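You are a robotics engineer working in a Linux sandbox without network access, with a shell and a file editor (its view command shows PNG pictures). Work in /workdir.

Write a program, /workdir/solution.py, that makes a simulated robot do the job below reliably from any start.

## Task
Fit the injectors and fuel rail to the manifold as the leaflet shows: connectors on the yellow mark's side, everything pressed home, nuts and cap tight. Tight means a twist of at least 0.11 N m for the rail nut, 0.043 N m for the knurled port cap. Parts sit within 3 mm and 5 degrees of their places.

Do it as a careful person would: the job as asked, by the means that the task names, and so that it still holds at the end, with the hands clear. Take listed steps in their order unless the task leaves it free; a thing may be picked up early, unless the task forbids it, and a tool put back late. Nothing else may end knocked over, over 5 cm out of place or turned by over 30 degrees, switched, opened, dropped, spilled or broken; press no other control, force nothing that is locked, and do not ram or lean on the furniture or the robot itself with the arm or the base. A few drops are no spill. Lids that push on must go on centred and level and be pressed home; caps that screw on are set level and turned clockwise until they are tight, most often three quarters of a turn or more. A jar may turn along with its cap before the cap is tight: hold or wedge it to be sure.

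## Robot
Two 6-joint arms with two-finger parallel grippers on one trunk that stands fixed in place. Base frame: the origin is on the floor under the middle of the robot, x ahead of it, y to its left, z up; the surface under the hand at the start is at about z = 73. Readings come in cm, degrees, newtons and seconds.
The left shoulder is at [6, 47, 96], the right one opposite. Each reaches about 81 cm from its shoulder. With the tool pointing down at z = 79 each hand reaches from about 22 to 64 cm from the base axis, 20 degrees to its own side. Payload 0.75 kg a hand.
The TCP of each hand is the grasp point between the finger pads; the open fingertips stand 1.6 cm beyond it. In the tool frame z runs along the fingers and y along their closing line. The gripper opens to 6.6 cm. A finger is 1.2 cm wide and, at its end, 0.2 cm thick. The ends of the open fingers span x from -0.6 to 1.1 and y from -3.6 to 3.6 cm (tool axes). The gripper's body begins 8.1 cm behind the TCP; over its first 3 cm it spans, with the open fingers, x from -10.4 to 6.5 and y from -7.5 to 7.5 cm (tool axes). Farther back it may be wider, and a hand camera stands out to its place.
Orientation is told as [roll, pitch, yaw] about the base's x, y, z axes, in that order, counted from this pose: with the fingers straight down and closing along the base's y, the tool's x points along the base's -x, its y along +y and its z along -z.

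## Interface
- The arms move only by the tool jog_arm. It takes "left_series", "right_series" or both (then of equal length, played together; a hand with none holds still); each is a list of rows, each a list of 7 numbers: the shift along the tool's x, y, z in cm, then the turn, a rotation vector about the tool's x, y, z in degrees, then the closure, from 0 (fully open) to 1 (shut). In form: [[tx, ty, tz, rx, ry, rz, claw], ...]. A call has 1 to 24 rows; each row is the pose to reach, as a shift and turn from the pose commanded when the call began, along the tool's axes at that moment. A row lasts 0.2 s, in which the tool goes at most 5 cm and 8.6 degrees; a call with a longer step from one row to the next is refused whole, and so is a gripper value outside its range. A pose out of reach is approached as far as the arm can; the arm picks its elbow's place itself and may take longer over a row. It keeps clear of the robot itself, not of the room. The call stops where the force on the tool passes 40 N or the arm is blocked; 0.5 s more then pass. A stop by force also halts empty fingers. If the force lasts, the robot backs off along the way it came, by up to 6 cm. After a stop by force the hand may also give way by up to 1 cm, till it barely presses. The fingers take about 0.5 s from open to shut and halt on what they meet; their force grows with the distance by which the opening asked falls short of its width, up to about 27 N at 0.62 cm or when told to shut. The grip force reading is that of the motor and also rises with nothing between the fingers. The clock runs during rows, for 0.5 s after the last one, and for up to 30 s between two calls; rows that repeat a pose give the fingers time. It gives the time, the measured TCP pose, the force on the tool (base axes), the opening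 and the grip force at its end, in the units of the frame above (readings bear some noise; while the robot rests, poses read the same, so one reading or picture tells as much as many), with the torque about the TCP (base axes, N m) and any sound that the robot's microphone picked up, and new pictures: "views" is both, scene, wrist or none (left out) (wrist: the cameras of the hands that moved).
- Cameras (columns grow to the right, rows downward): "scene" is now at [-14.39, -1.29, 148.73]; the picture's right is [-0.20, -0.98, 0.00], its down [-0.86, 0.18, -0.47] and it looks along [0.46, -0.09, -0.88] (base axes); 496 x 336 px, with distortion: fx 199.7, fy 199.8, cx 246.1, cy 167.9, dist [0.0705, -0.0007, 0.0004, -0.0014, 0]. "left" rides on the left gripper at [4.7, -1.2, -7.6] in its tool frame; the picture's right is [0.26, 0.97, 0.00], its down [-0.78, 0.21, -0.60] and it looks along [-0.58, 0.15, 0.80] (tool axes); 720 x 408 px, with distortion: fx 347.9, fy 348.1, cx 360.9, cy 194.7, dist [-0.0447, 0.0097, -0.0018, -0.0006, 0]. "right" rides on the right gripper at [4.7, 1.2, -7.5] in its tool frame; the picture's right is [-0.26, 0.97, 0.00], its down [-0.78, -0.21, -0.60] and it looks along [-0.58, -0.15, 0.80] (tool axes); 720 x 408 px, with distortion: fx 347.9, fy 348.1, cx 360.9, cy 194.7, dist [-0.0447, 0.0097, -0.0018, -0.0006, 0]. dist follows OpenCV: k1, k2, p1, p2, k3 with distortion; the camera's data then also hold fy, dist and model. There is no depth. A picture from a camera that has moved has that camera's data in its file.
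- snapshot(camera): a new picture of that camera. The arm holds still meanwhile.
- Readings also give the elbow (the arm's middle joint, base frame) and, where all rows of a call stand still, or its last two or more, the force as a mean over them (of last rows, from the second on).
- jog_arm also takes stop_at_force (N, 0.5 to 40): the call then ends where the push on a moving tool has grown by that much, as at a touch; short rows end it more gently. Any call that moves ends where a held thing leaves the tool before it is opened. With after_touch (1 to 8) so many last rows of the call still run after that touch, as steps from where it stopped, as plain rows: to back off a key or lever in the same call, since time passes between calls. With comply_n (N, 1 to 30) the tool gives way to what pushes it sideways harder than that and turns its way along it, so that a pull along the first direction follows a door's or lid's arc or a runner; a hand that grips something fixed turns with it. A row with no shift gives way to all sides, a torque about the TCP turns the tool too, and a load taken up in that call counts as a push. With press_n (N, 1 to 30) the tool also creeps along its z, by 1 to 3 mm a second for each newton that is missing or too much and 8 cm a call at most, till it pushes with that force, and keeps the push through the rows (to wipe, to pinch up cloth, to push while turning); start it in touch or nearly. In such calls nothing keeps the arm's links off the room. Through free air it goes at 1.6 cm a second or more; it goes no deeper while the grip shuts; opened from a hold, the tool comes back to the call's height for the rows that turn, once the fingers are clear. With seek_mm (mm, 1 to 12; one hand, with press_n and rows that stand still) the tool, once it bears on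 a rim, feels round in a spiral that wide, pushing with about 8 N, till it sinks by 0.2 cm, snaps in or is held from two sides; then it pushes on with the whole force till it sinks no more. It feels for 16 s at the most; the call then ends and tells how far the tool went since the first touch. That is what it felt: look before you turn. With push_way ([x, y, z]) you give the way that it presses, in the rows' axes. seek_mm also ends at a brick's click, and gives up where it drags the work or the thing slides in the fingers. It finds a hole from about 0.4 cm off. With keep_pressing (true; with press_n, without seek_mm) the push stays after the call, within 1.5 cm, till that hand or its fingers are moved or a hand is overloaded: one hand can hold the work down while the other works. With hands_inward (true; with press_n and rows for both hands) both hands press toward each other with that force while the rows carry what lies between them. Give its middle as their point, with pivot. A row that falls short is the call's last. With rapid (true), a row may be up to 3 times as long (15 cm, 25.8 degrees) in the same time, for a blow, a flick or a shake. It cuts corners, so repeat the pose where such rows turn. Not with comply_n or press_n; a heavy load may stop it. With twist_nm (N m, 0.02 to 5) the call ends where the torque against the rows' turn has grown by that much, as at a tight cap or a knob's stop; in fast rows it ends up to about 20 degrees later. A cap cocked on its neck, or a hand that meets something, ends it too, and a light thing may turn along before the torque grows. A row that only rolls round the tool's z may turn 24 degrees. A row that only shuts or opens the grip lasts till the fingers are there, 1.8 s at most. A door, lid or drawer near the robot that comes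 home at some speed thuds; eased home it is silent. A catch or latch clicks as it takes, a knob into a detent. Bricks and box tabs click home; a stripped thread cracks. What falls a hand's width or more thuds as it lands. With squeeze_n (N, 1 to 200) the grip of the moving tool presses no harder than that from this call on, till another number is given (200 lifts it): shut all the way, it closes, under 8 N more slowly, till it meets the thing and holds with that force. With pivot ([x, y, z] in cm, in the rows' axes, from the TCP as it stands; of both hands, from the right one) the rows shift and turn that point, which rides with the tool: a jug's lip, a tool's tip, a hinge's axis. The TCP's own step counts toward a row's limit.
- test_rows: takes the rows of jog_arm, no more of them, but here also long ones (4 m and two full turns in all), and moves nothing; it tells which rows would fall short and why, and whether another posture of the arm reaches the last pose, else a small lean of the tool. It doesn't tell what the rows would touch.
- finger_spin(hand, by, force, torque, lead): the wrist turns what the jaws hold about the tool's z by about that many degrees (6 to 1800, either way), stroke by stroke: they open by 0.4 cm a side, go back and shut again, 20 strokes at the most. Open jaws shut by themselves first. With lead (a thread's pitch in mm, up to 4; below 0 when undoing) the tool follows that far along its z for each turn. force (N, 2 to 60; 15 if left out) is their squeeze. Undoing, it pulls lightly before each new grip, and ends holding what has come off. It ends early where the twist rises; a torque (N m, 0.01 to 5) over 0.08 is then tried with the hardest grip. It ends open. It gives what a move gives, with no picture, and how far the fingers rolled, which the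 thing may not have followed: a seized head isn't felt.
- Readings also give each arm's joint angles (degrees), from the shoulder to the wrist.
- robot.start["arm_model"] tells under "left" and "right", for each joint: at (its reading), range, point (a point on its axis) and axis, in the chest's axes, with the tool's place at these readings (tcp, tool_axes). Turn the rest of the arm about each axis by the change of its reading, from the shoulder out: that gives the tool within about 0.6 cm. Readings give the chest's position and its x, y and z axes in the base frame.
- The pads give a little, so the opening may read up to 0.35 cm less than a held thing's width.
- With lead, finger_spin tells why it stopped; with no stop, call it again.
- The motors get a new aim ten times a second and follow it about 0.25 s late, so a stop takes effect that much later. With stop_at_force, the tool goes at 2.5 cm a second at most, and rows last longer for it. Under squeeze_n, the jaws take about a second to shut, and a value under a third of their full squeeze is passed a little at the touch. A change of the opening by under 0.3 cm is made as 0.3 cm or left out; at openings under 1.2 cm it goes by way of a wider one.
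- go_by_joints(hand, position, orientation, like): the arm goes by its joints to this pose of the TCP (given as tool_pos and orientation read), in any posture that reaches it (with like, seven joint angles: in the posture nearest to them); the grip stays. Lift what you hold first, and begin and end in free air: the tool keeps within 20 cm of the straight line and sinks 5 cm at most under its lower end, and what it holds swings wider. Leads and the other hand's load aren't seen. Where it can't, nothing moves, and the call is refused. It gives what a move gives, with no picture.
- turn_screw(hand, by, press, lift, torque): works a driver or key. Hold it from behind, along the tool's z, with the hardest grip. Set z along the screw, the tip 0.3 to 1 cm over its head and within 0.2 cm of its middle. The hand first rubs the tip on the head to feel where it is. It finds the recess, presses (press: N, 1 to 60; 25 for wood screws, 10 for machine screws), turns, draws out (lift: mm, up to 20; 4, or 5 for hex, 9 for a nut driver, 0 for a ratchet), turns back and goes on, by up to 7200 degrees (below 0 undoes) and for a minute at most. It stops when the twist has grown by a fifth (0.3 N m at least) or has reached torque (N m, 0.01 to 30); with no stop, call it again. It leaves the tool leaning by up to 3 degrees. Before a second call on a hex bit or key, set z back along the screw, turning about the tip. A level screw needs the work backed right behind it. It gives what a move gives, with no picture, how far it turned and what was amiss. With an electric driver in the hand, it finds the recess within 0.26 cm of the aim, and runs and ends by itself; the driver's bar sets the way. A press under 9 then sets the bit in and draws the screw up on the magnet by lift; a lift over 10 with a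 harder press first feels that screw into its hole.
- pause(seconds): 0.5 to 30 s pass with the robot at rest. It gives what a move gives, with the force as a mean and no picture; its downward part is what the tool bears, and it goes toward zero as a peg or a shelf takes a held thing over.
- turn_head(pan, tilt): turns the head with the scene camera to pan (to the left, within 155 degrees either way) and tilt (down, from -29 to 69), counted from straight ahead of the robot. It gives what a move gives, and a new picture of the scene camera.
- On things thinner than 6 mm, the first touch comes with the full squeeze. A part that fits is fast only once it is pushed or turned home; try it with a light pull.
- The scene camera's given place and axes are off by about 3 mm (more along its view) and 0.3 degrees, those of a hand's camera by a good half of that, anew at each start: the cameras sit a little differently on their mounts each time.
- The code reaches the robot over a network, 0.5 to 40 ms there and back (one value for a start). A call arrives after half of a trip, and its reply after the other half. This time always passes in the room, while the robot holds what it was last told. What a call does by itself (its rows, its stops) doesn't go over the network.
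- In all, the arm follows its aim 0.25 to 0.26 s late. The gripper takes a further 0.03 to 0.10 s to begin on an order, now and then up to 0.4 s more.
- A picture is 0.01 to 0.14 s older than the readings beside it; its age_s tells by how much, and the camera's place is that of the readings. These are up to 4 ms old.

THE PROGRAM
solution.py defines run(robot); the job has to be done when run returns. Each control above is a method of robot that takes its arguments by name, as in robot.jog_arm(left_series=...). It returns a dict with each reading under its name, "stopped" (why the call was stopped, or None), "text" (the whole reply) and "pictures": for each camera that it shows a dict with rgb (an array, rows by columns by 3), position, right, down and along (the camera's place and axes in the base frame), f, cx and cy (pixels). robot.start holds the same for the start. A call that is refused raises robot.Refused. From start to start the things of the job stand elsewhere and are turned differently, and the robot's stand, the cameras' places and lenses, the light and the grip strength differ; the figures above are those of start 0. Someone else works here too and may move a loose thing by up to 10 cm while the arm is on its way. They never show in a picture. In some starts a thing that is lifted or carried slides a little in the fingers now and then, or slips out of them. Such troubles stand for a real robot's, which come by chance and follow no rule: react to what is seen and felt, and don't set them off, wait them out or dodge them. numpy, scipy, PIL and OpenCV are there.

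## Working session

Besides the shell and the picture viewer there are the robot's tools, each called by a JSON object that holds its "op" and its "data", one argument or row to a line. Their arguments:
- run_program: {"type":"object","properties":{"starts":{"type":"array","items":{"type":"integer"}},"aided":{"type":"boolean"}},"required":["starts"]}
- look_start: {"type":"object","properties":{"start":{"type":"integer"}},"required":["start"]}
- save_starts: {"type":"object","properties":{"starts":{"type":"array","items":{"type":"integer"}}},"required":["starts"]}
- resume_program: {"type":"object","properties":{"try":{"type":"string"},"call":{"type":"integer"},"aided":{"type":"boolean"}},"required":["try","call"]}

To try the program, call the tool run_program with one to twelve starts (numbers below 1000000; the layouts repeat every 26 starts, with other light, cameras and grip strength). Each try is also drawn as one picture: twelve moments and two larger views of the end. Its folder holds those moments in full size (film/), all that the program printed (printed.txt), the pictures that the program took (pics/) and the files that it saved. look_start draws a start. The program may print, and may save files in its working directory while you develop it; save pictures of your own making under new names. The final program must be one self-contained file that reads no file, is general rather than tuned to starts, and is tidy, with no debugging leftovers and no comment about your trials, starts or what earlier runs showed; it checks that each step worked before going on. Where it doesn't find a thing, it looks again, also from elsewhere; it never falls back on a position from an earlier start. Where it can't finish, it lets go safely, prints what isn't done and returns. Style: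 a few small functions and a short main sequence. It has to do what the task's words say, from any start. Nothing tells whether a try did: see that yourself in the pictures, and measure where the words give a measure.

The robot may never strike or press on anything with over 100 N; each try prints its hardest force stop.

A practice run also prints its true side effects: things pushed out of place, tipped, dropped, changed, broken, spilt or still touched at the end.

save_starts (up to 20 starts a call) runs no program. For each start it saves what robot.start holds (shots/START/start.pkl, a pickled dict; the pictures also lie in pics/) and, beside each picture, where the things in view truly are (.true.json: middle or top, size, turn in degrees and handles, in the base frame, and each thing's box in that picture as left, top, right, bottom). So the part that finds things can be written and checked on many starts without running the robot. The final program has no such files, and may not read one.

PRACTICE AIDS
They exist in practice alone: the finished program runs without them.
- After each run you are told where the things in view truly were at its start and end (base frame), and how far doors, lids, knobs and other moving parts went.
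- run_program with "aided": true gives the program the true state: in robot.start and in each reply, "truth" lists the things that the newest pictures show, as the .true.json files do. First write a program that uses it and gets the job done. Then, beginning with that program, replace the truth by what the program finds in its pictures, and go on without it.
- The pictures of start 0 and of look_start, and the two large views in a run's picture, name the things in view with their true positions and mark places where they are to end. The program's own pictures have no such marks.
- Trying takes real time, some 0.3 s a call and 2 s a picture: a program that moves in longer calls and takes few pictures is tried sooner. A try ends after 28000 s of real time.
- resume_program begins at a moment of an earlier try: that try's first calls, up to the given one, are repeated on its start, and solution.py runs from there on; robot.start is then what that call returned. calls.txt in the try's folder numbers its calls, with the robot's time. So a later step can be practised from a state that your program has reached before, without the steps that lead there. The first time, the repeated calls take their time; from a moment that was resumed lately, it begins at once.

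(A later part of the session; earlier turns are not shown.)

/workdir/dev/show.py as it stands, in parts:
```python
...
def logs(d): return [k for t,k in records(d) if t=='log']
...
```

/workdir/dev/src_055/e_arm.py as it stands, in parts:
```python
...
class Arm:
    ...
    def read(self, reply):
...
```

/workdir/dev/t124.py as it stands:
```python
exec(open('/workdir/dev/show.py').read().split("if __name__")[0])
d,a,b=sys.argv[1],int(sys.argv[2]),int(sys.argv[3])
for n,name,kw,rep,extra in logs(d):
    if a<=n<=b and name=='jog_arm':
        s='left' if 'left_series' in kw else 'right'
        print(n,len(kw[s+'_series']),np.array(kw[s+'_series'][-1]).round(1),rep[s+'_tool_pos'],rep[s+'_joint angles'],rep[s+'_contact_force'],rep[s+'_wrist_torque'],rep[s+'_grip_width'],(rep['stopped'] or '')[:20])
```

```bash
cd /workdir && tail -45 runs/056_start223/notes.txt | cut -c1-260; python3 dev/t124.py runs/056_start223 135 156 2>&1 | cut -c1-260
```

```text
[136]    in hand 1 | true [56.6, -3.7] z [80.4, 81.5] tilt 1 yaw -128 mine-true [ 0.   0.3 -0.2]
[136] manifold 0.67 [-0.06  0.03 -0.09] [ 0.08 -0.11  0.  ]
[138] settle [0.12]
[140] in hand 0.89 [-0.01  0.   -0.01] [ 0.11 -1.14 -0.01]
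[140]    in hand 1 | true [56.6, -3.9] z [78.2, 79.4] tilt 1 yaw -128 mine-true [-0.   0.3 -0.2]
[140] manifold 0.64 [-0.08  0.04 -0.08] [ 0.02 -0.08 -0.02]
[143] settle [0.1  0.04]
[146] in hand 0.87 [0.   0.01 0.02] [-0.01 -0.74  0.  ]
[146]    in hand 1 | true [56.5, -3.9] z [77.4, 78.5] tilt 0 yaw -128 mine-true [ 0.   0.3 -0.3]
[146] lowered [-0.    0.    0.36] [-12.3  10.3   6.4]
[151] push 5.3 [ 4.  6. 11. 15.] [0.14 0.53 0.58 0.58] [-0.08 -0.1 ] [-6.3  4.7 20.3]
[154]    ! jog_arm stopped in row 4 (left hand): the force on the tool passed its limit at 40 N (the readings are from after the stop); 
[154] TROUBLE the left arm was stopped: stopped in row 4 (left hand): the force on the tool passed its limit at 40 N (the readings are from after the stop); the commanded pose is now the measured one
[154] CHECKPOINT trouble cpu 47
[155]    ! jog_arm stopped in row 3 (left hand): the force on the tool passed its limit at 40 N (the readings are from after the stop); 
[155] no view the left arm was stopped: stopped in row 3 (left hand): the force on the tool passed its limit at 40 N (the readings are from after the stop); the commanded pose is now the measured one
[156]    ! jog_arm stopped in row 3 (left hand): the force on the tool passed its limit at 40 N (the readings are from after the stop); 
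[156] no view the left arm was stopped: stopped in row 3 (left hand): the force on the tool passed its limit at 40 N (the readings are from after the stop); the commanded pose is now the measured one
[156] Traceback (most recent call last):
  File "solution.py", line 2171, in run
    _run(robot)
    ~~~~^^^^^^^
  File "solution.py", line 2062, in run
    for name in assemble(bench):
                ~~~~~~~~^^^^^^^
  File "solution.py", line 2046, in assemble
    if not persist(bench, fit, step, seat):
           ~~~~~~~^^^^^^^^^^^^^^^^^^^^^^^^
  File "solution.py", line 2165, in persist
    return _persist(b, act, step, seat)
  File "solution.py", line 2031, in persist
    recover(bench, step, seat)
    ~~~~~~~^^^^^^^^^^^^^^^^^^^
  File "solution.py", line 2156, in recover
    checkpoint(b, 'trouble', trouble=True); _recover(b, step, seat)
                                            ~~~~~~~~^^^^^^^^^^^^^^^
  File "solution.py", line 1996, in recover
    check_seat(bench, step, bench.work, seat)
    ~~~~~~~~~~^^^^^^^^^^^^^^^^^^^^^^^^^^^^^^^
  File "solution.py", line 1827, in check_seat
    thing.fitted = shares.max() > 0.3 and match > (0.42 if kind is RAIL else 0.53)
                   ^^^^^^^^^^
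AttributeError: 'float' object has no attribute 'max'

[156] cpu 47.53
Traceback (most recent call last):
  File "/workdir/dev/t124.py", line 3, in <module>
    for n,name,kw,rep,extra in logs(d):
                               ~~~~^^^
  File "<string>", line 10, in logs
  File "<string>", line 3, in records
FileNotFoundError: [Errno 2] No such file or directory: '/workdir/runs/runs/056_start223/out.pkl'
```

View /workdir/runs/056_start223/film.png

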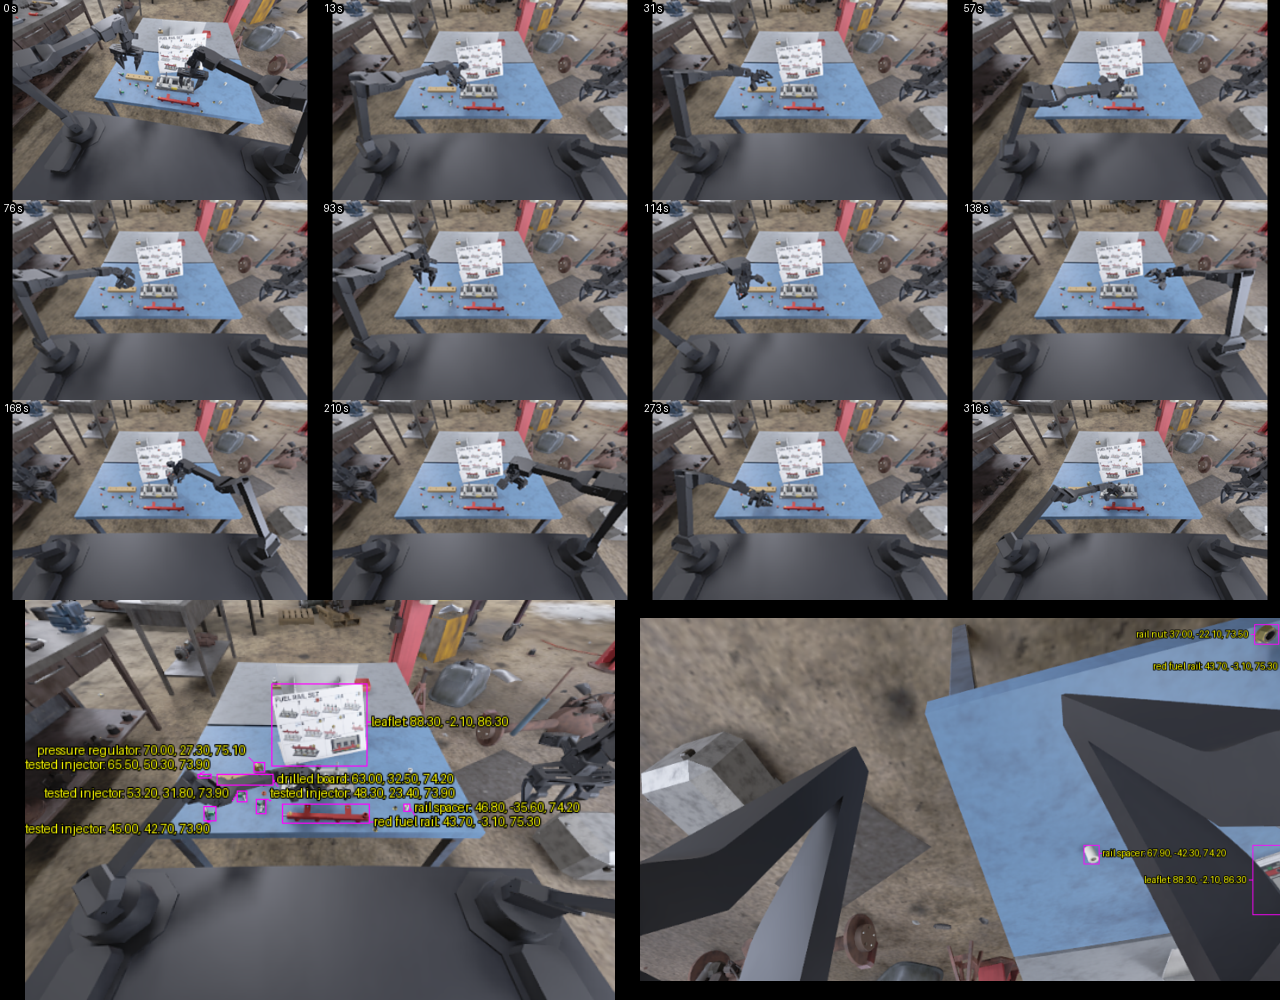

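```bash
cd /workdir && cat src/f_bench.py; sed -n 1,40p dev/show.py
```

```text
# ---------------------------------------------------------------- getting to know the bench

class Bench:
    """The robot, its arms and all that it knows to be on the table."""

    def __init__(self, robot):
        self.robot, self.things, self.sounds = robot, [base_plate()], []
        self.arms = [Arm(robot, side, self.things, self.sounds) for side in ("left", "right")]
        self.table = None       # the bounds of the table top
        self.busy = None        # the arm that is over the table
        self.work = None        # the part that is being fitted

    def all(self, kind):
        return [thing for thing in self.things if thing.kind is kind]

    def others(self, thing):
        return [other for other in self.things if other is not thing]

    @property
    def manifold(self):
        return self.all(MANIFOLD)[0]

    @property
    def has_snapped(self):
        """Whether the part that is being fitted was heard to snap home, and not to pop out since."""
        heard = " ".join(self.sounds)
        return heard.rfind("snap") > heard.rfind("pop")

    def inset(self, points):
        """How far each point lies inside the table's edge."""
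        return np.minimum(points[..., :2] - self.table[0], self.table[1] - points[..., :2]).min(-1)

    def use(self, arm):
        """Only one arm is over the table at a time."""
        if self.busy not in (None, arm):
            self.busy.park()
        self.busy = arm
        return arm

    def overview(self):
        """Find the big things with the head's camera."""
        for arm in self.arms:
            arm.park()
        for pan, tilt in ((0, 50), (-12, 44), (12, 56)):
            views = [View(self.robot.turn_head(pan=pan, tilt=tilt)["pictures"]["scene"])]
            T, match = find_manifold(views)
            if match > 0.56:
                self.things.append(Thing(MANIFOLD, T, True))
                self.things.append(Thing(LEAFLET, find_leaflet(views, self.manifold), True))
                note("overview", T[:3, 3], match, self.things[-1].pose[:3, 3])
                self.table = find_table(views[0])
                return
        raise Trouble("the manifold was not found")

    def calibrate(self, arm):
        """Look at the manifold in many postures, to learn where the hand truly is."""
        self.use(arm)
        targets = carry(self.manifold.pose, grid((2,), (0, 6 * arm.sign), (4,)).T)
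        postures = arm.joints(np.concatenate([arm.viewpoints(target, 30, 6) for target in targets]))
        q = postures * (1, 1, 1, 1.5, 1.5, 0.7)
        novelty, views = 1000 - apart(q, np.median(q, 0)), []
        for _ in range(18):
            k = novelty.argmax()
            novelty = np.minimum(novelty, apart(q, q[k]))
            for view in arm.views_from(arm.forward(postures[k], arm.errors)):
                if not views:
                    arm.fit_mount([arm.snap()])
                arm.sight(view, self.manifold)
                views.append(view)
            if len(arm.sightings) == 9:
                break
        else:
            raise Trouble(f"the {arm.side} camera does not make out the manifold")
        note(arm.side, len(views), arm.errors[:12])
        for view in views:
            view.pose = arm.forward(view.q, arm.errors) @ arm.mount
        return views

    def scan(self, arm):
        """Pictures that show this arm's half of the table twice over."""
        self.use(arm)
        cells = grid(np.arange(23, 78, 3), np.arange(0, 62, 3) * arm.sign, (TABLE + 1,)).T
        cells = cells[(apart(cells[:, :2], arm.shoulder[:2]) < 78) & (self.inset(cells) > -4)]
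        cells = RANDOM.permutation(cells[clearance(self.things, cells[:, None], np.zeros(1)) > 0.5])
        poses = np.concatenate([arm.viewpoints(cell, 34) for cell in cells[::9]])
        eyes = carry(poses, arm.mount[None, :3, 3])
        sights = arm.camera.sees(carry(inv(poses), cells)) & (apart(cells, eyes) < 50) & (unit(eyes - cells) @ UP > 0.5)
        views, counts = [], np.zeros(len(cells))
        for _ in range(12):
            gains = sights @ np.select([counts == 0, counts == 1], [1, 0.4])
            k = gains.argmax()
            if gains[k] < 5:
                break
            for view in arm.views_from(poses[k]):
                views.append(view)
                counts += sights[k] & ~hidden(cells, view.eye, self.things)
            sights[apart(poses[:, :3, 3], poses[k, :3, 3]) < 6] = False
        return views

    def survey(self):
        self.overview()
        views = [view for arm in self.arms for view in self.calibrate(arm) + self.scan(arm)]
        for kind in LOOSE:
            find(kind, views, self.things)

    def look(self, point, distance, thing=None, count=2):
        """Close pictures of a point, and of the thing there, from different sides and by the nearest arm."""
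        for arm in sorted(self.arms, key=lambda a: apart(a.shoulder, point) - 12 * (a is self.busy)):
            poses = arm.viewpoints(point, distance)
            eyes = carry(poses, arm.mount[:3, 3])
            clear = np.array([not hidden(point[None], eye, self.others(thing), 0.4)[0] for eye in eyes], bool)
            if clear.sum() > 3 or len(poses) > 20:
                break
        else:
            return self.look(point, distance + 5, thing, count) if distance < 40 else []
        self.use(arm)
        rays, views = unit(eyes - point), []
        cost = 100 * (1 - rays[:, 2]) + 200 * ~clear
        if thing:
            cost -= 300 * arm.camera.sees(carry(inv(poses) @ thing.pose, thing.shape.probes)).mean(1)
        for _ in range(count):
            k = (cost + 0.3 * np.abs(arm.joints(poses) - arm.q).max(1)).argmin()
            views += arm.views_from(poses[k])
            cost += 300 * np.maximum(0.6 - apart(rays, rays[k]), 0)
        return views

    def inspect(self, thing):
        """Look closely at a loose thing to learn its pose; tells whether it is there."""
        kind, fits = thing.kind, []
        views = self.look(thing.middle, 14 + 0.5 * kind.size, thing)
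        while len(fits) < 3 and all(score < 0.3 for _, score in fits):
            fits.append(locate(kind, views, carry(thing.pose, kind.patch.mean(0)), self.others(thing)))
        T, score = max(fits, key=score_of)
        if score > 0.19:
            thing.pose = orient_cap(views, T, self.others(thing)) if kind is CAP else T
        note("inspect", kind.name, np.array([f[1] for f in fits]), T[:3, 3], tilt_of(thing.pose), tell(thing))
        return score > 0.19

    def seek(self, kind, near):
        """A loose thing of this kind; one that is not where it was is sought nearby, then all over the table."""
        views, mistakes = [], []
        for _ in range(5):
            if all(thing.fitted for thing in self.all(kind)):
                views = views or [view for arm in self.arms for view in self.scan(arm)]
                find(kind, views, self.things, mistakes[1:])
            loose = [thing for thing in self.all(kind) if not thing.fitted]
            if not loose:
                break
            thing = min(loose, key=lambda t: (t.setbacks, t is not self.work, apart(t.middle, near)))
            if self.inspect(thing):
                return thing
            self.things.remove(thing)
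            find(kind, self.look(np.r_[thing.middle[:2], TABLE + 1], 30, count=3), self.things, mistakes)
            mistakes.append(thing)
        raise Trouble(f"no loose {kind.name} was found")
exec(open('/workdir/dev/lib.py').read())
def records(d):
    f=open(f'/workdir/runs/{d}/out.pkl','rb')
    while True:
        try: yield pickle.load(f)
        except Exception: return
def toview(k):
    v=View.__new__(View);v.__dict__.update(k);v.rgb=cv2.imdecode(k['rgb'],1)[...,::-1].copy();v.free=cv2.imdecode(k['free'],0);return v
def kept(d,calls=None): return [toview(k) for t,k in records(d) if t=='view' and (calls is None or k['call'] in calls)]
def logs(d): return [k for t,k in records(d) if t=='log']
KINDS={k.name:k for k in LOOSE+(MANIFOLD,LEAFLET,base_plate().kind)}
def things_of(v): return [Thing(KINDS[n],T,f) for n,T,f in v.things]
def load_ck(path):
    st=pickle.load(open(path,'rb'));things=[]
    for d in st['things']:
        t=Thing(KINDS[d['kind']],d['pose']);t.__dict__.update(d,kind=t.kind);things.append(t)
    arms=[]
    for d in st['arms']:
        a=Arm.__new__(Arm);a.__dict__.update(d);a.things=things;a.held=d['held'] and things[d['held']];arms.append(a)
    return things,arms
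if __name__=='__main__':
    want=[]
    for a in sys.argv[2:]:
        if a.isdigit(): want.append(int(a))
        elif a[0].isdigit(): x,y=a.split('-');want+=range(int(x),int(y)+1)
    full='full' in sys.argv
    ims=[]
    for v in kept(sys.argv[1],want):
            cx=400 if v.side=='left' else 320
            im=v.rgb
            if 'model' in sys.argv: im=draw(v,[(t.shape,t.pose) for t in things_of(v)[3:] if apart(t.middle,v.eye)<35],1)
            im=(im if full else cv2.resize(im[20:260,cx-140:cx+140],None,fx=1.15,fy=1.15,interpolation=cv2.INTER_CUBIC)).copy()
            cv2.putText(im,str(v.call),(2,14),0,0.5,(255,255,0),1,cv2.LINE_AA);ims.append(im)
    n=2 if full else 5
    ims+=[0*ims[0]]*(-len(ims)%n if len(ims)>n else 0)
    cv2.imwrite('v/o.jpg',np.vstack([np.hstack(ims[i:i+n]) for i in range(0,len(ims),n)])[...,::-1],[1,88])
```

```bash
cd /workdir && python3 dev/t124.py 056_start223 138 156 2>&1 | cut -c1-260; grep -n "plan seal" runs/056_start223/notes.txt; python3 - <<'E'
exec(open('/workdir/dev/show.py').read().split("if __name__")[0])
for n,name,kw,rep,extra in logs('056_start223'):
    if 152<=n<=156:
        print(n,name,np.array(kw['left_series']).round(2),{k:v for k,v in kw.items() if k!='left_series'},rep['left_orientation'],extra)
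E
python3 dev/show.py 056_start223 140 146 full
```

```text
138 4 [ 0.3 -0.3 -0.1  0.2  0.5  0.1  1. ] [55.75, -3.19, 79.99] [42.0, 60.9, 0.0, 51.6, 28.0, 25.5, 144.2] [-11.9, 10.0, 4.8] [0.07, 0.22, -0.09] 1.69 
141 1 [ 0.2  0.  -0.3  0.1  1.5  0.1  1. ] [55.6, -3.06, 79.17] [42.0, 60.9, 0.0, 53.7, 31.4, 22.9, 141.0] [6.1, -4.8, -4.4] [0.01, -0.13, 0.05] 1.69 
142 4 [-0.6 -0.   0.6 -0.1 -0.3 -0.1  1. ] [55.69, -3.2, 79.67] [42.0, 60.8, 0.0, 53.1, 31.1, 23.4, 141.2] [-13.2, 11.5, 6.3] [0.03, 0.17, -0.1] 1.69 
143 4 [-0.1 -0.   0.1 -0.   0.   0.   1. ] [55.68, -3.15, 79.43] [41.9, 61.0, 0.0, 53.2, 31.9, 23.5, 140.3] [-12.7, 10.0, 5.9] [0.23, 0.2, -0.21] 1.69 
144 6 [-0.3 -0.   0.3 -0.   0.   0.   1. ] [55.7, -3.13, 79.0] [41.8, 61.4, 0.0, 53.1, 32.5, 23.1, 139.7] [-13.0, 10.5, 6.9] [0.21, 0.18, -0.2] 1.69 
147 4 [-0. -0. -0. -0.  0.  0.  1.] [55.8, -3.12, 79.05] [41.8, 61.5, 0.0, 53.0, 32.2, 22.8, 139.8] [-11.9, 9.7, 5.3] [-0.04, 0.08, -0.01] 1.48 
148 3 [-1.5  0.1  0.6 -0.3 -1.6  0.1  1. ] [55.8, -3.14, 78.91] [41.8, 61.7, 0.0, 53.0, 32.4, 22.6, 139.7] [-3.5, 1.7, 9.0] [0.16, 0.21, -0.21] 1.46 
149 3 [-1.5  0.1  0.6 -0.3 -1.6  0.1  1. ] [55.71, -3.25, 78.52] [42.0, 62.2, 0.0, 52.4, 31.8, 22.9, 139.8] [2.3, -3.3, 11.4] [0.03, 0.12, -0.18] 1.46 
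150 3 [-1.4  0.1  0.6 -0.3 -1.6  0.1  1. ] [55.73, -3.23, 78.47] [42.0, 62.2, 0.0, 52.6, 31.9, 22.7, 140.0] [4.9, -3.3, 16.2] [-0.24, 0.28, -0.09] 1.43 
151 3 [-1.   0.1  0.4 -0.3 -1.2  0.1  1. ] [55.72, -3.22, 78.47] [42.0, 62.2, 0.0, 52.5, 31.4, 22.8, 140.6] [-6.3, 4.7, 20.3] [-0.5, -0.06, 0.23] 1.43 
152 3 [ 4.9 -0.5 -2.3  1.3  5.9 -0.4  1. ] [55.71, -3.23, 78.48] [42.0, 62.2, 0.0, 52.5, 32.0, 22.9, 140.1] [-17.3, 12.6, 6.3] [-0.22, -0.17, 0.19] 1.43 
153 4 [ 0.   0.   0.   0.  -0.   0.   0.6] [55.71, -3.24, 78.48] [41.9, 62.3, 0.0, 52.4, 32.2, 22.9, 140.4] [-12.3, 9.5, 5.4] [0.0, -0.25, 0.23] 1.48 
154 4 [ 3.4  0.2 -2.9 -0.1  0.5 -0.1  0.6] [55.66, -3.23, 78.54] [42.1, 62.2, 0.0, 52.2, 30.3, 23.3, 142.4] [-3.1, 1.3, -3.3] [0.06, 0.15, -0.1] 1.48 stopped in row 4 (le
155 4 [ 4.   0.2 -3.7  0.   0.5  0.1  0.6] [55.64, -3.22, 78.56] [42.2, 62.1, 0.0, 52.4, 29.7, 23.1, 143.2] [-3.3, 0.0, -3.0] [0.09, 0.01, -0.04] 1.48 stopped in row 3 (le
156 4 [ 4.   0.2 -3.7  0.   0.5  0.1  0.6] [55.63, -3.23, 78.58] [42.3, 62.0, 0.0, 52.4, 28.7, 22.9, 144.2] [-2.6, 1.0, -3.8] [0.05, 0.06, -0.1] 1.48 stopped in row 3 (le
15:[120] plan seal left direct cost 0.83 2.93 pitch 45.0 top True hold w1.85s0.0
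152 jog_arm [[ 1.99 -0.22 -0.87  0.52  2.37 -0.17  1.  ]
 [ 3.96 -0.42 -1.81  1.03  4.74 -0.34  1.  ]
 [ 4.94 -0.51 -2.31  1.27  5.92 -0.43  1.  ]] {} [1.7, 46.7, 123.9] []
153 jog_arm [[ 0.    0.    0.    0.   -0.    0.    0.61]
 [ 0.    0.    0.    0.   -0.    0.    0.61]
 [ 0.    0.    0.    0.   -0.    0.    0.61]
 [ 0.    0.    0.    0.   -0.    0.    0.61]] {'squeeze_n': 200} [2.1, 46.7, 124.5] []
154 jog_arm [[ 0.95  0.01 -0.62  0.05  0.54 -0.01  0.61]
 [ 1.75  0.09 -1.36 -0.09  0.46 -0.04  0.61]
 [ 2.57  0.13 -2.14 -0.09  0.47 -0.05  0.61]
 [ 3.38  0.17 -2.93 -0.1   0.48 -0.05  0.61]] {} [1.9, 46.3, 124.6] ['stopped in row 4 (left hand): the force on the tool passed its limit at 40 N (the readings are from after the stop); the commanded pose is now the measured one']
155 jog_arm [[ 1.01  0.04 -0.89  0.01  0.34  0.1   0.61]
 [ 1.98  0.09 -1.83  0.01  0.36  0.09  0.61]
 [ 2.95  0.13 -2.77  0.    0.37  0.09  0.61]
 [ 3.95  0.17 -3.68  0.02  0.5   0.1   0.61]] {} [1.8, 46.2, 124.7] ['stopped in row 3 (left hand): the force on the tool passed its limit at 40 N (the readings are from after the stop); the commanded pose is now the measured one']
156 jog_arm [[ 1.01  0.04 -0.9   0.01  0.34  0.09  0.61]
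 [ 1.98  0.08 -1.84  0.01  0.36  0.09  0.61]
 [ 2.95  0.13 -2.79  0.01  0.37  0.08  0.61]
 [ 3.96  0.16 -3.69  0.03  0.52  0.11  0.61]] {} [1.6, 46.1, 124.9] ['stopped in row 3 (left hand): the force on the tool passed its limit at 40 N (the readings are from after the stop); the commanded pose is now the measured one']
```

```bash
cd /workdir && grep -h -B3 "passed its limit" runs/056_start21[28]/notes.txt | cut -c1-220; echo; grep -c "! jog_arm stopped" runs/04[12]*/notes.txt | grep -v ":0"; sed -n '/def manifold_shape/,/^def /p' src/b_shapes.py
```

```text
[1012] manifold 0.68 [-0.03  0.02 -0.03] [ 0.1  -0.07 -0.02]
[1012] before press | true [43.6, -4.1] z [81.8, 86.5] tilt 0 yaw -90 mine-true [ 1.1  0.2 -0.1]
[1017] settle [0.33 0.13 0.07]
[1023]    ! jog_arm stopped in row 3 (left hand): the force on the tool passed its limit at 40 N (the readings are from after the stop); 
--
[1437] in hand 1.03 [-0.    0.01 -0.  ] [ 0.26 -0.07  0.04]
[1437]    in hand 78 | true [35.6, 15.1] z [75.3, 80.7] tilt 79 yaw 71 mine-true [ 1.1  0.4 -0. ]
[1439] settle [0.14]
[1445]    ! jog_arm stopped in row 4 (left hand): the force on the tool passed its limit at 40 N (the readings are from after the stop); 
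[1445] no view the left arm was stopped: stopped in row 4 (left hand): the force on the tool passed its limit at 40 N (the readings are from after the stop); the commanded pose is now the measured one
--
[1067] manifold 0.7 [-0.07  0.   -0.07] [-0.04 -0.03  0.05]
[1067] before press | true [48.7, -4.1] z [81.8, 86.5] tilt 0 yaw -90 mine-true [ 0.3  0.4 -0.1]
[1074] settle [0.16 0.11 0.09 0.1  0.09]
[1081]    ! jog_arm stopped in row 3 (right hand): the force on the tool passed its limit at 40 N (the readings are from after the stop); 

runs/041_start58/notes.txt:1
runs/041_start59/notes.txt:2
runs/041_start65/notes.txt:1
runs/041_start67/notes.txt:1
runs/041_start69/notes.txt:1
runs/041_start78/notes.txt:2
runs/042_start103/notes.txt:2
runs/042_start85/notes.txt:1
def manifold_shape():
    s = Shape(0.4)
    s.box("grey", (-3.4, -16.33, 0), (11.38, 16.33, 0.75))
    s.box("light", (-2.04, -15.55, 0.75), (2.19, 15.55, 2.45))
    s.box("yellow", (-2.06, -2.42, 1.6), (-1.08, 2.42, 2.47))
    s.cylinder("light", 2.2, -13.4, 13.4, at(9.21, 0, 2.67) @ rx(90))
    for port in PORTS:
        s.cylinder("light", 1.47, 2.45, PORT_TOP, port)
        s.circle(port @ at(0, 0, PORT_TOP), 1.02)
        s.cylinder("light", 1.7, 2.19, 9.21, port @ at(0, 0, 2.33) @ ry(90), rims=())
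    for stud in STUDS:
        s.cylinder("light", 1.2, 0.75, POST_TOP, stud, rims=(1,))
        s.cylinder("grey", 0.38, POST_TOP, STUD_TOP, stud)
    for x, y in product((-2.42, 10.75), (-15.54, 15.54)):
        s.cylinder("light", 0.49, 0.75, 0.98, at(x, y, 0), rims=(1,), flanks=False)
    return s


def rail_shape():
```

View /workdir/v/o.jpg

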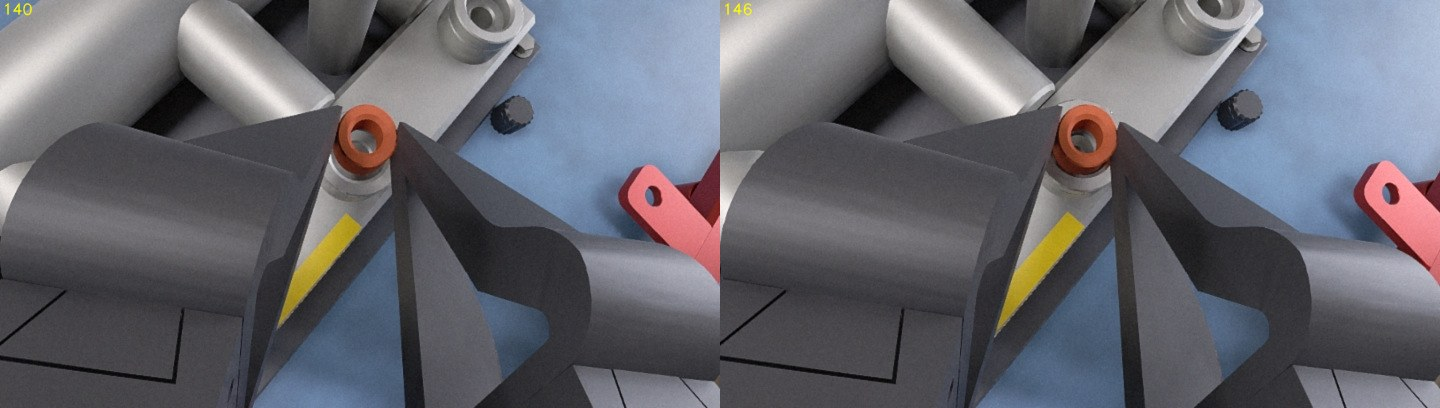

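```bash
cd /workdir && cat > dev/t130.py <<'E'
exec(open('/workdir/dev/show.py').read().split("if __name__")[0])
import glob,os
from multiprocessing import Pool
def one(d):
    out=[];n_=0
    for n,name,kw,rep,extra in logs(d):
        if name=='jog_arm' and kw.get('squeeze_n')==200:
            s='left' if 'left_series' in kw else 'right'
            c=kw[s+'_series'][-1][-1]
            if c<1:
                n_+=1
                want=6.6*(1-c)
                if rep[s+'_grip_width']<want-0.3: out.append((n,round(want,2),rep[s+'_grip_width']))
    return d,n_,out
ds=[os.path.basename(os.path.dirname(f)) for f in sorted(glob.glob('runs/0[45]*/out.pkl'))]
with Pool(8) as p:
    R=p.map(one,ds)
print(len(R),sum(r[1] for r in R))
for d,n,o in R:
    if o: print(d,n,len(o),o[:6])
E
python3 dev/t130.py
```

```text
63 4909
041_start69 97 1 [(192, 2.58, 1.67)]
049_start105 125 1 [(489, 3.58, 3.26)]
049_start110 114 2 [(346, 2.62, 1.52), (443, 2.58, 1.52)]
049_start120 113 1 [(741, 3.21, 2.78)]
049_start18 113 1 [(1007, 3.19, 2.81)]
056_start223 1 1 [(153, 2.58, 1.48)]
```

```bash
cd /workdir && for s in 207 218; do echo == $s; grep -B7 -A1 "TROUBLE" runs/056_start$s/notes.txt | cut -c1-200; done; echo == 214; grep -B24 -A12 "TROUBLE" runs/056_start214/notes.txt | cut -c1-170
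```

```text
== 207
[1514] pulled 7.22 [12.2 13.6 -7.2]
[1515]    ! jog_arm right hand out of reach, approached as far as the arm can: row 2 (row 2: joint 6 at its end (1 is at the shoulder); short by 0.4 cm and 3.0 degrees)
[1516]    ! jog_arm right hand out of reach, approached as far as the arm can: row 1 (row 1: joint 6 at its end (1 is at the shoulder); short by 0.9 cm and 3.0 degrees)
[1518] in hand 0.67 [ 0.02  0.   -0.02] [-0.16  3.8  -0.04]
[1518]    in hand 78 | true [45.4, 8.8] z [93.5, 95.8] tilt 78 yaw 98 mine-true [0.4 0.1 0.1]
[1518] manifold 0.0 [ 0. -0.  0.] [-0.  0.  0.]
[1519]    ! jog_arm right hand out of reach, approached as far as the arm can: row 4 (row 4: the arm can't take that pose from this posture; short by 0.5 cm and 5.0 degrees)
[1520] TROUBLE row 1 steps farther than a row can; nothing moved
[1520] CHECKPOINT trouble cpu 126
[1522] TROUBLE the right arm fell short of its goal
[1522] CHECKPOINT trouble cpu 126
== 218
[1114] settle [0.3  0.26 0.13]
[1116] in hand 1.04 [ 0.  0. -0.] [ 0.03 -0.04  0.  ]
[1116]    in hand 0 | true [50.7, 3.0] z [87.6, 88.6] tilt 0 yaw -15 mine-true [ 0.3  0.4 -0. ]
[1116] manifold 0.55 [-0.09 -0.01 -0.02] [-0.01  0.1   0.02]
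[1121] UNSETTLED [0.07 0.13 0.12 0.14 0.15]
[1123] set down [0.1  0.03 0.61] [-13.7 -20.2   0.8]
[1124] pulled 0.01 [-2.7 -6.4 -2. ]
[1126] TROUBLE the right arm cannot reach that far
[1126] CHECKPOINT trouble cpu 113
== 214
[1651] settle [0.1]
[1654] stroke -0.28 (-0 w1.50 M0.13 d0.00) (-119 w1.50 M0.18 d0.23)
[1656] settle [0.2]
[1659] stroke -0.32 (0 w1.50 M0.11 d0.00) (-119 w1.50 M0.19 d0.06)
[1661] settle [0.12]
[1665] stroke -0.32 (-0 w1.50 M0.07 d0.00) (-4 w1.50 M-0.19 d0.01*) (-11 w1.50 M-0.10 d0.05*)
[1667] settle [0.06]
[1670] stroke -0.35 (0 w1.50 M0.09 d0.00) (-119 w1.50 M0.20 d0.10)
[1672] settle [0.08]
[1675] stroke -0.38 (-0 w1.50 M0.09 d0.00) (-119 w1.50 M0.16 d0.08)
[1677] settle [0.12]
[1681] stroke -0.39 (0 w1.47 M-0.02 d0.00) (-2 w1.47 M-0.14 d0.05*) (-8 w1.50 M-0.11 d0.08*)
[1683] settle [0.08]
[1686] stroke -0.42 (0 w1.47 M0.10 d0.00) (-118 w1.50 M0.17 d0.06)
[1688] settle [0.07]
[1691] stroke -0.45 (-0 w1.50 M0.14 d0.00) (-119 w1.50 M0.20 d0.21)
[1693] settle [0.15]
[1697] stroke -0.46 (-0 w1.50 M-0.01 d0.00) (-3 w1.50 M-0.17 d0.00*) (-12 w1.50 M-0.15 d0.05*)
[1699] settle [0.1]
[1703] stroke -0.46 (-0 w1.47 M0.03 d0.00) (-6 w1.50 M-0.16 d0.11*) (-13 w1.50 M-0.14 d0.17*)
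[1705] settle [0.1]
[1708] stroke -0.49 (0 w1.47 M0.07 d0.00) (-119 w1.50 M0.16 d0.05)
[1710] settle [0.16]
[1713] stroke -0.53 (-0 w1.50 M0.12 d0.00) (-119 w1.50 M0.20 d0.29)
[1714] TROUBLE the cap does not get tight
[1714] CHECKPOINT trouble cpu 124
[1721] manifold 0.69 [ 0.04  0.   -0.04] [ 0.33 -0.27 -0.14]
[1721] manifold 0.59 [ 0.1  -0.08  0.01] [ 0.11 -0.02 -0.17]
[1721] check seat cap True 2 0.87 0.75 [ 0.   -0.01  0.1 ] 0 -24.6 | true [41.5, 4.3] z [85.5, 87.0] tilt 0 yaw 33 mine-true [-0.2 -0.   0. ]
[1721] plan stroke left 0.03 7.5 8
[1724] manifold 0.6 [ 0.05 -0.01 -0.12] [ 0.2  -0.95 -0.1 ]
[1726] settle [0.14]
[1729] stroke 0.06 (-0 w1.50 M0.15 d0.00) (-119 w1.50 M0.18 d0.23)
[1731] settle [0.14]
[1734] stroke 0.03 (0 w1.50 M0.10 d0.00) (-119 w1.50 M0.18 d0.25)
[1736] settle [0.11]
[1739] stroke -0.0 (0 w1.50 M0.13 d0.00) (-119 w1.50 M0.21 d0.36)
```

```bash
cd /workdir && awk -F'[][]' '$2>=1490 && $2<=1535' runs/056_start207/notes.txt | cut -c1-200; python3 dev/t124.py 056_start207 1508 1524 | cut -c1-220
```

```text
[1492] in hand 0.78 [-0.02 -0.   -0.06] [ 0.18  5.68 -0.06]
[1492]    in hand 4 | true [51.9, 4.5] z [87.6, 89.1] tilt 2 yaw 32 mine-true [0.2 0.1 0.1]
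[1492] manifold 0.57 [-0.09 -0.03 -0.06] [0.03 0.   0.1 ]
[1495] settle [0.2  0.02]
[1497] set down [0.25 0.06 1.15] [ -7.6 -13.1   4.6]
[1498] pulled 0.5 [ 6.6 11.7 -6.5]
[1502] in hand 0.66 [-0.04  0.01 -0.02] [-0.27  5.38 -0.02]
[1502]    in hand 3 | true [51.7, 4.5] z [87.7, 89.3] tilt 3 yaw 32 mine-true [0.2 0.  0. ]
[1502] manifold 0.43 [-0.07 -0.02 -0.08] [0.05 0.01 0.04]
[1508] settle [0.1  0.07 0.1  0.12 0.02]
[1510]    ! jog_arm right hand out of reach, approached as far as the arm can: row 6 (row 6: the arm can't take that pose from this posture; short by 1.3 cm and 6.0 degrees)
[1510] set down [-0.17  0.51  1.03] [  8.7   6.3 -11.3]
[1514] pulled 7.22 [12.2 13.6 -7.2]
[1515]    ! jog_arm right hand out of reach, approached as far as the arm can: row 2 (row 2: joint 6 at its end (1 is at the shoulder); short by 0.4 cm and 3.0 degrees)
[1516]    ! jog_arm right hand out of reach, approached as far as the arm can: row 1 (row 1: joint 6 at its end (1 is at the shoulder); short by 0.9 cm and 3.0 degrees)
[1518] in hand 0.67 [ 0.02  0.   -0.02] [-0.16  3.8  -0.04]
[1518]    in hand 78 | true [45.4, 8.8] z [93.5, 95.8] tilt 78 yaw 98 mine-true [0.4 0.1 0.1]
[1518] manifold 0.0 [ 0. -0.  0.] [-0.  0.  0.]
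[1519]    ! jog_arm right hand out of reach, approached as far as the arm can: row 4 (row 4: the arm can't take that pose from this posture; short by 0.5 cm and 5.0 degrees)
[1520] TROUBLE row 1 steps farther than a row can; nothing moved
[1520] CHECKPOINT trouble cpu 126
[1522] TROUBLE the right arm fell short of its goal
[1522] CHECKPOINT trouble cpu 126
[1526] SLID 1.01 [-0.01 -0.02 -0.52] [-0.33  5.68 -0.45]
[1526]    in hand 65 | true [40.3, -8.8] z [76.3, 78.9] tilt 60 yaw -142 mine-true [0.3 0.7 0.3]
[1529] settle [0.67 0.18]
1508 4 [ 0.  0.  0. -0. -0. -0.  1.] [50.39, 4.4, 88.07] [41.8, 47.3, 0.0, 67.8, 64.9, 28.9, -87.0] [1.4, 1.0, 3.0] [0.01, 0.13, 0.18] 1.51 
1509 8 [ 1.3  0.1  0.9 -0.  -0.  -0.   1. ] [50.51, 4.59, 87.69] [41.8, 48.1, 0.0, 67.9, 68.3, 28.3, -89.9] [-8.2, -9.0, 11.4] [-0.01, 0.2, 0.3] 1.51 
1510 10 [-2.9  0.1 -0.5 49.9 -1.2 30.8  1. ] [50.01, 5.07, 88.12] [49.5, 44.0, 0.0, 76.3, 71.9, 1.1, -78.2] [8.7, 6.3, -11.3] [0.06, 0.19, 0.2] 1.51 
1511 22 [ -0.    1.5  -0.6  -6.5   2.5 -26.8   1. ] [48.11, 5.55, 87.83] [49.4, 43.1, 0.0, 75.5, 41.6, 9.7, -74.5] [-1.7, 1.7, -5.5] [0.04, -0.26, -0.11] 1.51 
1512 22 [ -2.1   0.8  -0.7  -4.3  -4.2 -26.3   1. ] [46.76, 6.61, 88.97] [49.1, 42.7, 0.0, 73.8, 51.4, 16.1, -110.2] [2.0, 3.4, -6.6] [0.01, -0.2, -0.13] 1.51 
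1513 22 [ -2.5  -1.6  -0.8   2.3  -5.5 -26.1   1. ] [46.32, 7.88, 91.8] [48.7, 41.8, 0.0, 72.4, 65.0, 19.2, -149.2] [4.9, 6.4, -7.4] [-0.05, -0.01, 0.11] 1.51 
1514 21 [ -3.   -1.3  -1.7   3.   -3.1 -13.5   1. ] [44.35, 8.38, 94.87] [49.6, 37.8, 0.0, 76.2, 77.8, 19.9, -174.7] [12.2, 13.6, -7.2] [-0.06, -0.07, 0.0] 1.51 
1515 10 [ -5.2  -0.6  -2.3   0.  -10.4 -46.3   1. ] [43.68, 8.29, 94.35] [49.8, 37.7, 0.0, 76.0, 70.4, 21.5, -175.5] [4.7, 6.4, -7.0] [-0.07, -0.1, -0.06] 1.51 
1516 9 [  1.7   6.9  -5.8  -3.6 -53.9 -27.5   1. ] [43.31, 8.3, 94.42] [49.6, 37.6, 0.0, 75.3, 67.0, 23.6, -175.0] [-2.6, -2.6, -4.6] [0.06, -0.09, -0.25] 1.51 
1519 20 [ 4.8  9.6 -2.1 17.9 25.7 99.9  1. ] [44.07, 8.81, 93.49] [55.5, 37.7, 0.0, 77.0, 7.8, 5.6, -104.7] [12.9, 16.5, -4.4] [-0.15, 0.19, -0.01] 1.51 
1521 17 [ 0.7  6.2 -0.6 -5.4 17.4 40.5  1. ] [42.98, 5.16, 90.14] [60.2, 36.4, 0.0, 82.6, -62.4, 20.5, 8.3] [-6.1, -10.3, 2.6] [0.07, -0.01, 0.23] 1.51 
1522 16 [ 12.9  -0.2  -0.2  30.8  27.1 110.4   1. ] [47.61, -6.03, 86.14] [56.5, 41.6, 0.0, 75.2, -49.0, 53.1, 108.4] [-8.2, -12.3, 2.2] [0.19, -0.04, 0.2] 1.51 
1523 7 [ -4.9   4.3  -6.5 -12.2 -16.4  -8.3   1. ] [48.3, -3.41, 93.64] [60.2, 37.2, 0.0, 78.4, -72.0, 52.3, 114.9] [8.4, 13.8, -6.1] [0.11, -0.06, 0.24] 1.51 
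1524 18 [ 15.7 -10.1   0.6  41.9  32.1  60.5   1. ] [40.22, -9.44, 79.22] [52.1, 40.3, 0.0, 82.6, -14.1, 53.5, 140.7] [-6.1, -7.4, 2.8] [-0.02, 0.12, -0.06] 1.51 
```

```bash
cd /workdir && python3 dev/t124.py 041_start69 188 195 | cut -c1-200; python3 dev/t124.py 049_start110 343 348 | cut -c1-200;  python3 dev/t124.py 049_start110 441 445 | cut -c1-200; echo; python3 dev/t124.py 056_start218 1121 1128 | cut -c1-200; awk -F'[][]' '$2>=1590 && $2<=1790' runs/056_start214/notes.txt | grep -E "stroke|DONE" | cut -c1-170
```

```text
188 3 [-0.7 -0.2  0.6  0.6 -0.9 -0.   1. ] [37.21, 5.61, 78.86] [60.9, 38.7, 0.0, 90.1, -32.6, 42.0, -112.3] [-0.9, 2.5, 10.9] [-0.02, 0.0, 0.06] 1.48 
189 3 [-0.7 -0.2  0.7  0.6 -0.9 -0.1  1. ] [37.25, 5.64, 78.71] [60.8, 38.9, 0.0, 90.0, -32.4, 41.8, -112.4] [-5.0, 8.1, 18.6] [-0.3, -0.21, -0.25] 1.46 
190 3 [-0.2 -0.1  0.2  0.2 -0.3 -0.   1. ] [37.25, 5.64, 78.71] [60.8, 38.9, 0.0, 90.0, -32.3, 41.8, -112.4] [-1.1, 2.2, 20.2] [0.12, 0.01, 0.14] 1.46 
191 3 [ 1.5  0.5 -1.2 -1.3  2.2  0.1  1. ] [37.23, 5.59, 78.69] [60.9, 38.9, 0.0, 89.9, -32.6, 41.9, -112.0] [-4.1, 4.8, 9.4] [-0.22, 0.09, 0.0] 1.48 
192 4 [-0.   0.  -0.  -0.  -0.  -0.   0.6] [37.25, 5.53, 78.73] [61.0, 38.9, 0.0, 89.9, -32.9, 41.9, -111.7] [-5.0, 6.9, 11.6] [-0.43, 0.13, -0.1] 1.67 
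193 4 [ 2.5  0.1 -4.4 -1.2  1.6 -1.1  0.6] [37.46, 5.67, 81.64] [60.8, 35.7, 0.0, 89.3, -30.8, 45.4, -114.2] [0.7, -1.3, -8.4] [-0.22, -0.12, -0.18] 2.58 
194 1 [ 0.  -0.   0.  -1.  -2.   1.2  0.5] [37.16, 5.57, 81.77] [60.2, 35.3, 0.0, 88.9, -27.0, 45.4, -119.4] [0.5, -1.4, -7.8] [0.05, -0.07, -0.04] 3.08 
343 3 [-1.4 -0.   0.6  0.3 -1.5 -0.   1. ] [39.24, -14.7, 78.44] [66.4, 61.7, 0.0, 54.3, -43.8, 24.8, -134.5] [-0.3, 6.0, 15.3] [-0.55, -0.12, -0.34] 1.48 
344 3 [-1.3 -0.   0.5  0.3 -1.5 -0.   1. ] [39.25, -14.69, 78.43] [66.4, 61.7, 0.0, 54.2, -43.3, 24.8, -135.1] [-0.6, 3.4, 19.6] [-0.47, -0.18, -0.26] 1.44 
345 3 [ 5.2  0.1 -2.4 -1.1  6.2  0.   1. ] [39.22, -14.75, 78.37] [66.5, 61.9, 0.0, 54.0, -43.9, 25.0, -134.4] [-1.7, 2.7, 1.8] [0.01, -0.08, 0.04] 1.48 
346 4 [ 0.   0.  -0.   0.   0.   0.   0.6] [39.21, -14.76, 78.36] [66.5, 61.9, 0.0, 54.0, -43.9, 24.9, -134.5] [2.1, -5.1, 0.2] [0.27, 0.1, 0.23] 1.52 
347 4 [ 3.3 -0.7 -2.9  0.5  0.6 -0.3  0.6] [39.2, -14.73, 78.37] [66.4, 61.8, 0.0, 54.1, -43.1, 24.8, -135.4] [4.1, -6.8, -3.8] [0.12, 0.11, 0.06] 1.52 stopped in row 4 (le
348 2 [ 1.7 -0.4 -1.5  0.2  0.3 -0.2  0.6] [39.2, -14.71, 78.36] [66.3, 61.8, 0.0, 54.1, -42.0, 24.7, -136.6] [4.6, -6.7, -3.6] [0.15, 0.1, 0.09] 1.52 stopped in row 2 (le
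441 3 [-0.1 -0.1  0.1  0.2 -0.2 -0.   1. ] [41.57, -22.79, 78.92] [25.1, 27.5, 0.0, 111.0, 35.7, 36.2, 84.5] [0.1, -0.2, 20.4] [0.01, 0.11, 0.09] 1.44 
442 3 [ 0.9  0.8 -0.8 -1.5  1.2  0.2  1. ] [41.57, -22.78, 78.93] [25.0, 27.6, 0.0, 111.1, 35.8, 36.2, 84.3] [-7.8, -4.4, 9.8] [0.06, -0.48, -0.19] 1.44 
443 4 [-0.  -0.   0.  -0.  -0.   0.   0.6] [41.57, -22.77, 78.93] [25.0, 27.6, 0.0, 111.1, 35.9, 36.2, 84.3] [0.3, 1.0, 2.6] [-0.06, -0.37, -0.09] 1.52 
444 4 [ 2.1  0.8 -4.2 -1.9  1.  -1.   0.6] [41.56, -22.69, 82.1] [25.1, 23.2, 0.0, 110.5, 32.3, 40.2, 88.8] [0.5, 0.1, -8.3] [0.1, -0.3, -0.2] 2.57 
445 1 [-0.6 -0.4  1.2  2.6  1.4  1.8  0.5] [41.51, -22.7, 81.89] [24.1, 24.0, 0.0, 110.3, 35.8, 41.4, 85.9] [-8.9, -3.6, 2.2] [-0.1, -0.29, -0.05] 3.04 

1121 4 [-0.  0. -0.  0.  0. -0.  1.] [50.06, 3.43, 88.57] [46.1, 57.3, 0.0, 34.3, 10.2, 63.5, -31.8] [-3.9, -3.4, 3.4] [-0.18, 0.04, 0.07] 1.3 
1122 8 [ 0.7  0.1  1.4  0.   0.  -0.   1. ] [50.13, 3.41, 87.38] [46.0, 57.5, 0.0, 36.2, 10.7, 61.2, -32.2] [10.4, 7.4, 12.9] [-0.4, 0.36, 0.09] 1.3 
1123 10 [-1.1  0.  -1.2 28.6 -2.1 53.5  1. ] [49.89, 3.89, 88.22] [55.6, 61.6, 0.0, 28.2, -23.5, 67.9, 45.5] [-13.7, -20.2, 0.8] [0.3, -0.09, 0.14] 1.3 
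1124 3 [-0.4  0.  -0.7 -0.2  0.2  0.1  1. ] [49.89, 3.87, 88.23] [55.6, 62.4, 0.0, 26.4, -23.5, 69.2, 45.3] [-2.7, -6.4, -2.0] [0.2, -0.2, 0.04] 1.3 
1125 1 [ 0.  -0.   0.   0.1 -0.   0.1  1. ] [49.9, 3.86, 88.24] [55.6, 63.1, 0.0, 25.1, -23.4, 70.2, 45.1] [-15.1, -22.6, -3.6] [0.31, -0.34, 0.12] 1.3 
1126 4 [ 0.   0.   0.  -0.   0.   0.   0.6] [49.93, 3.89, 88.14] [55.6, 63.5, 0.0, 24.4, -23.4, 70.5, 44.8] [9.3, 13.7, 0.8] [-0.24, 0.25, -0.12] 2.4 
1127 13 [ -7.2 -33.5 -14.7   9.6   9.4   4.1   0. ] [56.22, -28.49, 105.11] [25.7, 22.7, 0.0, 63.6, -15.5, 75.2, 20.0] [19.1, 9.8, 4.5] [-0.03, -0.05, 0.0] 6.6 
1128 13 [ 32.8 -23.7  -7.4  -2.7  23.8   6.7   0. ] [25.79, -55.84, 103.06] [-21.1, -28.1, 0.0, 122.5, -3.2, 83.9, -20.8] [7.8, -2.4, 3.4] [-0.21, -0.24, 0.0] 6.6 
[1593] stroke -0.1 (0 w1.47 M0.10 d0.00) (-118 w1.50 M0.20 d0.15)
[1599] stroke -0.1 (0 w1.50 M-0.02 d0.00) (-2 w1.47 M-0.15 d0.03*) (-9 w1.50 M-0.11 d0.04*)
[1604] stroke -0.13 (-0 w1.47 M0.07 d0.00) (-118 w1.50 M0.15 d0.06)
[1610] stroke -0.13 (0 w1.50 M-0.05 d0.00) (-2 w1.50 M-0.17 d0.04*) (-8 w1.50 M-0.14 d0.02*)
[1615] stroke -0.17 (0 w1.47 M0.17 d0.00) (-119 w1.50 M0.17 d0.13)
[1621] stroke -0.17 (-0 w1.50 M0.07 d0.00) (-3 w1.50 M-0.10 d0.02*) (-11 w1.50 M-0.15 d0.06*)
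[1626] stroke -0.2 (0 w1.47 M0.11 d0.00) (-119 w1.50 M0.16 d0.17)
[1632] stroke -0.21 (-0 w1.50 M0.06 d0.00) (-18 w1.50 M-0.14 d0.02*) (-22 w1.50 M-0.13 d0.03*)
[1638] stroke -0.21 (0 w1.50 M0.08 d0.00) (-18 w1.50 M-0.18 d0.06*) (-21 w1.50 M-0.14 d0.10*)
[1643] stroke -0.25 (-0 w1.47 M0.11 d0.00) (-118 w1.50 M0.15 d0.07)
[1649] stroke -0.25 (-0 w1.50 M0.04 d0.00) (-2 w1.50 M-0.17 d0.05*) (-8 w1.50 M-0.12 d0.08*)
[1654] stroke -0.28 (-0 w1.50 M0.13 d0.00) (-119 w1.50 M0.18 d0.23)
[1659] stroke -0.32 (0 w1.50 M0.11 d0.00) (-119 w1.50 M0.19 d0.06)
[1665] stroke -0.32 (-0 w1.50 M0.07 d0.00) (-4 w1.50 M-0.19 d0.01*) (-11 w1.50 M-0.10 d0.05*)
[1670] stroke -0.35 (0 w1.50 M0.09 d0.00) (-119 w1.50 M0.20 d0.10)
[1675] stroke -0.38 (-0 w1.50 M0.09 d0.00) (-119 w1.50 M0.16 d0.08)
[1681] stroke -0.39 (0 w1.47 M-0.02 d0.00) (-2 w1.47 M-0.14 d0.05*) (-8 w1.50 M-0.11 d0.08*)
[1686] stroke -0.42 (0 w1.47 M0.10 d0.00) (-118 w1.50 M0.17 d0.06)
[1691] stroke -0.45 (-0 w1.50 M0.14 d0.00) (-119 w1.50 M0.20 d0.21)
[1697] stroke -0.46 (-0 w1.50 M-0.01 d0.00) (-3 w1.50 M-0.17 d0.00*) (-12 w1.50 M-0.15 d0.05*)
[1703] stroke -0.46 (-0 w1.47 M0.03 d0.00) (-6 w1.50 M-0.16 d0.11*) (-13 w1.50 M-0.14 d0.17*)
[1708] stroke -0.49 (0 w1.47 M0.07 d0.00) (-119 w1.50 M0.16 d0.05)
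[1713] stroke -0.53 (-0 w1.50 M0.12 d0.00) (-119 w1.50 M0.20 d0.29)
[1721] plan stroke left 0.03 7.5 8
[1729] stroke 0.06 (-0 w1.50 M0.15 d0.00) (-119 w1.50 M0.18 d0.23)
[1734] stroke 0.03 (0 w1.50 M0.10 d0.00) (-119 w1.50 M0.18 d0.25)
[1739] stroke -0.0 (0 w1.50 M0.13 d0.00) (-119 w1.50 M0.21 d0.36)
[1746] stroke -0.04 (0 w1.50 M0.15 d0.00) (-119 w1.50 M0.18 d0.08)
[1752] stroke -0.04 (-0 w1.50 M0.03 d0.00) (-3 w1.50 M-0.13 d0.01*) (-11 w1.50 M-0.16 d0.05*)
[1758] stroke -0.04 (-0 w1.50 M0.04 d0.00) (-3 w1.50 M-0.16 d0.02*) (-8 w1.50 M-0.13 d0.02*)
[1764] stroke -0.05 (0 w1.50 M0.02 d0.00) (-8 w1.50 M-0.14 d0.04*) (-16 w1.50 M-0.13 d0.04*)
[1772] DONE cap | true [41.5, 4.3] z [85.5, 87.0] tilt 0 yaw 36 mine-true [-0.2 -0.  -0.1]
```

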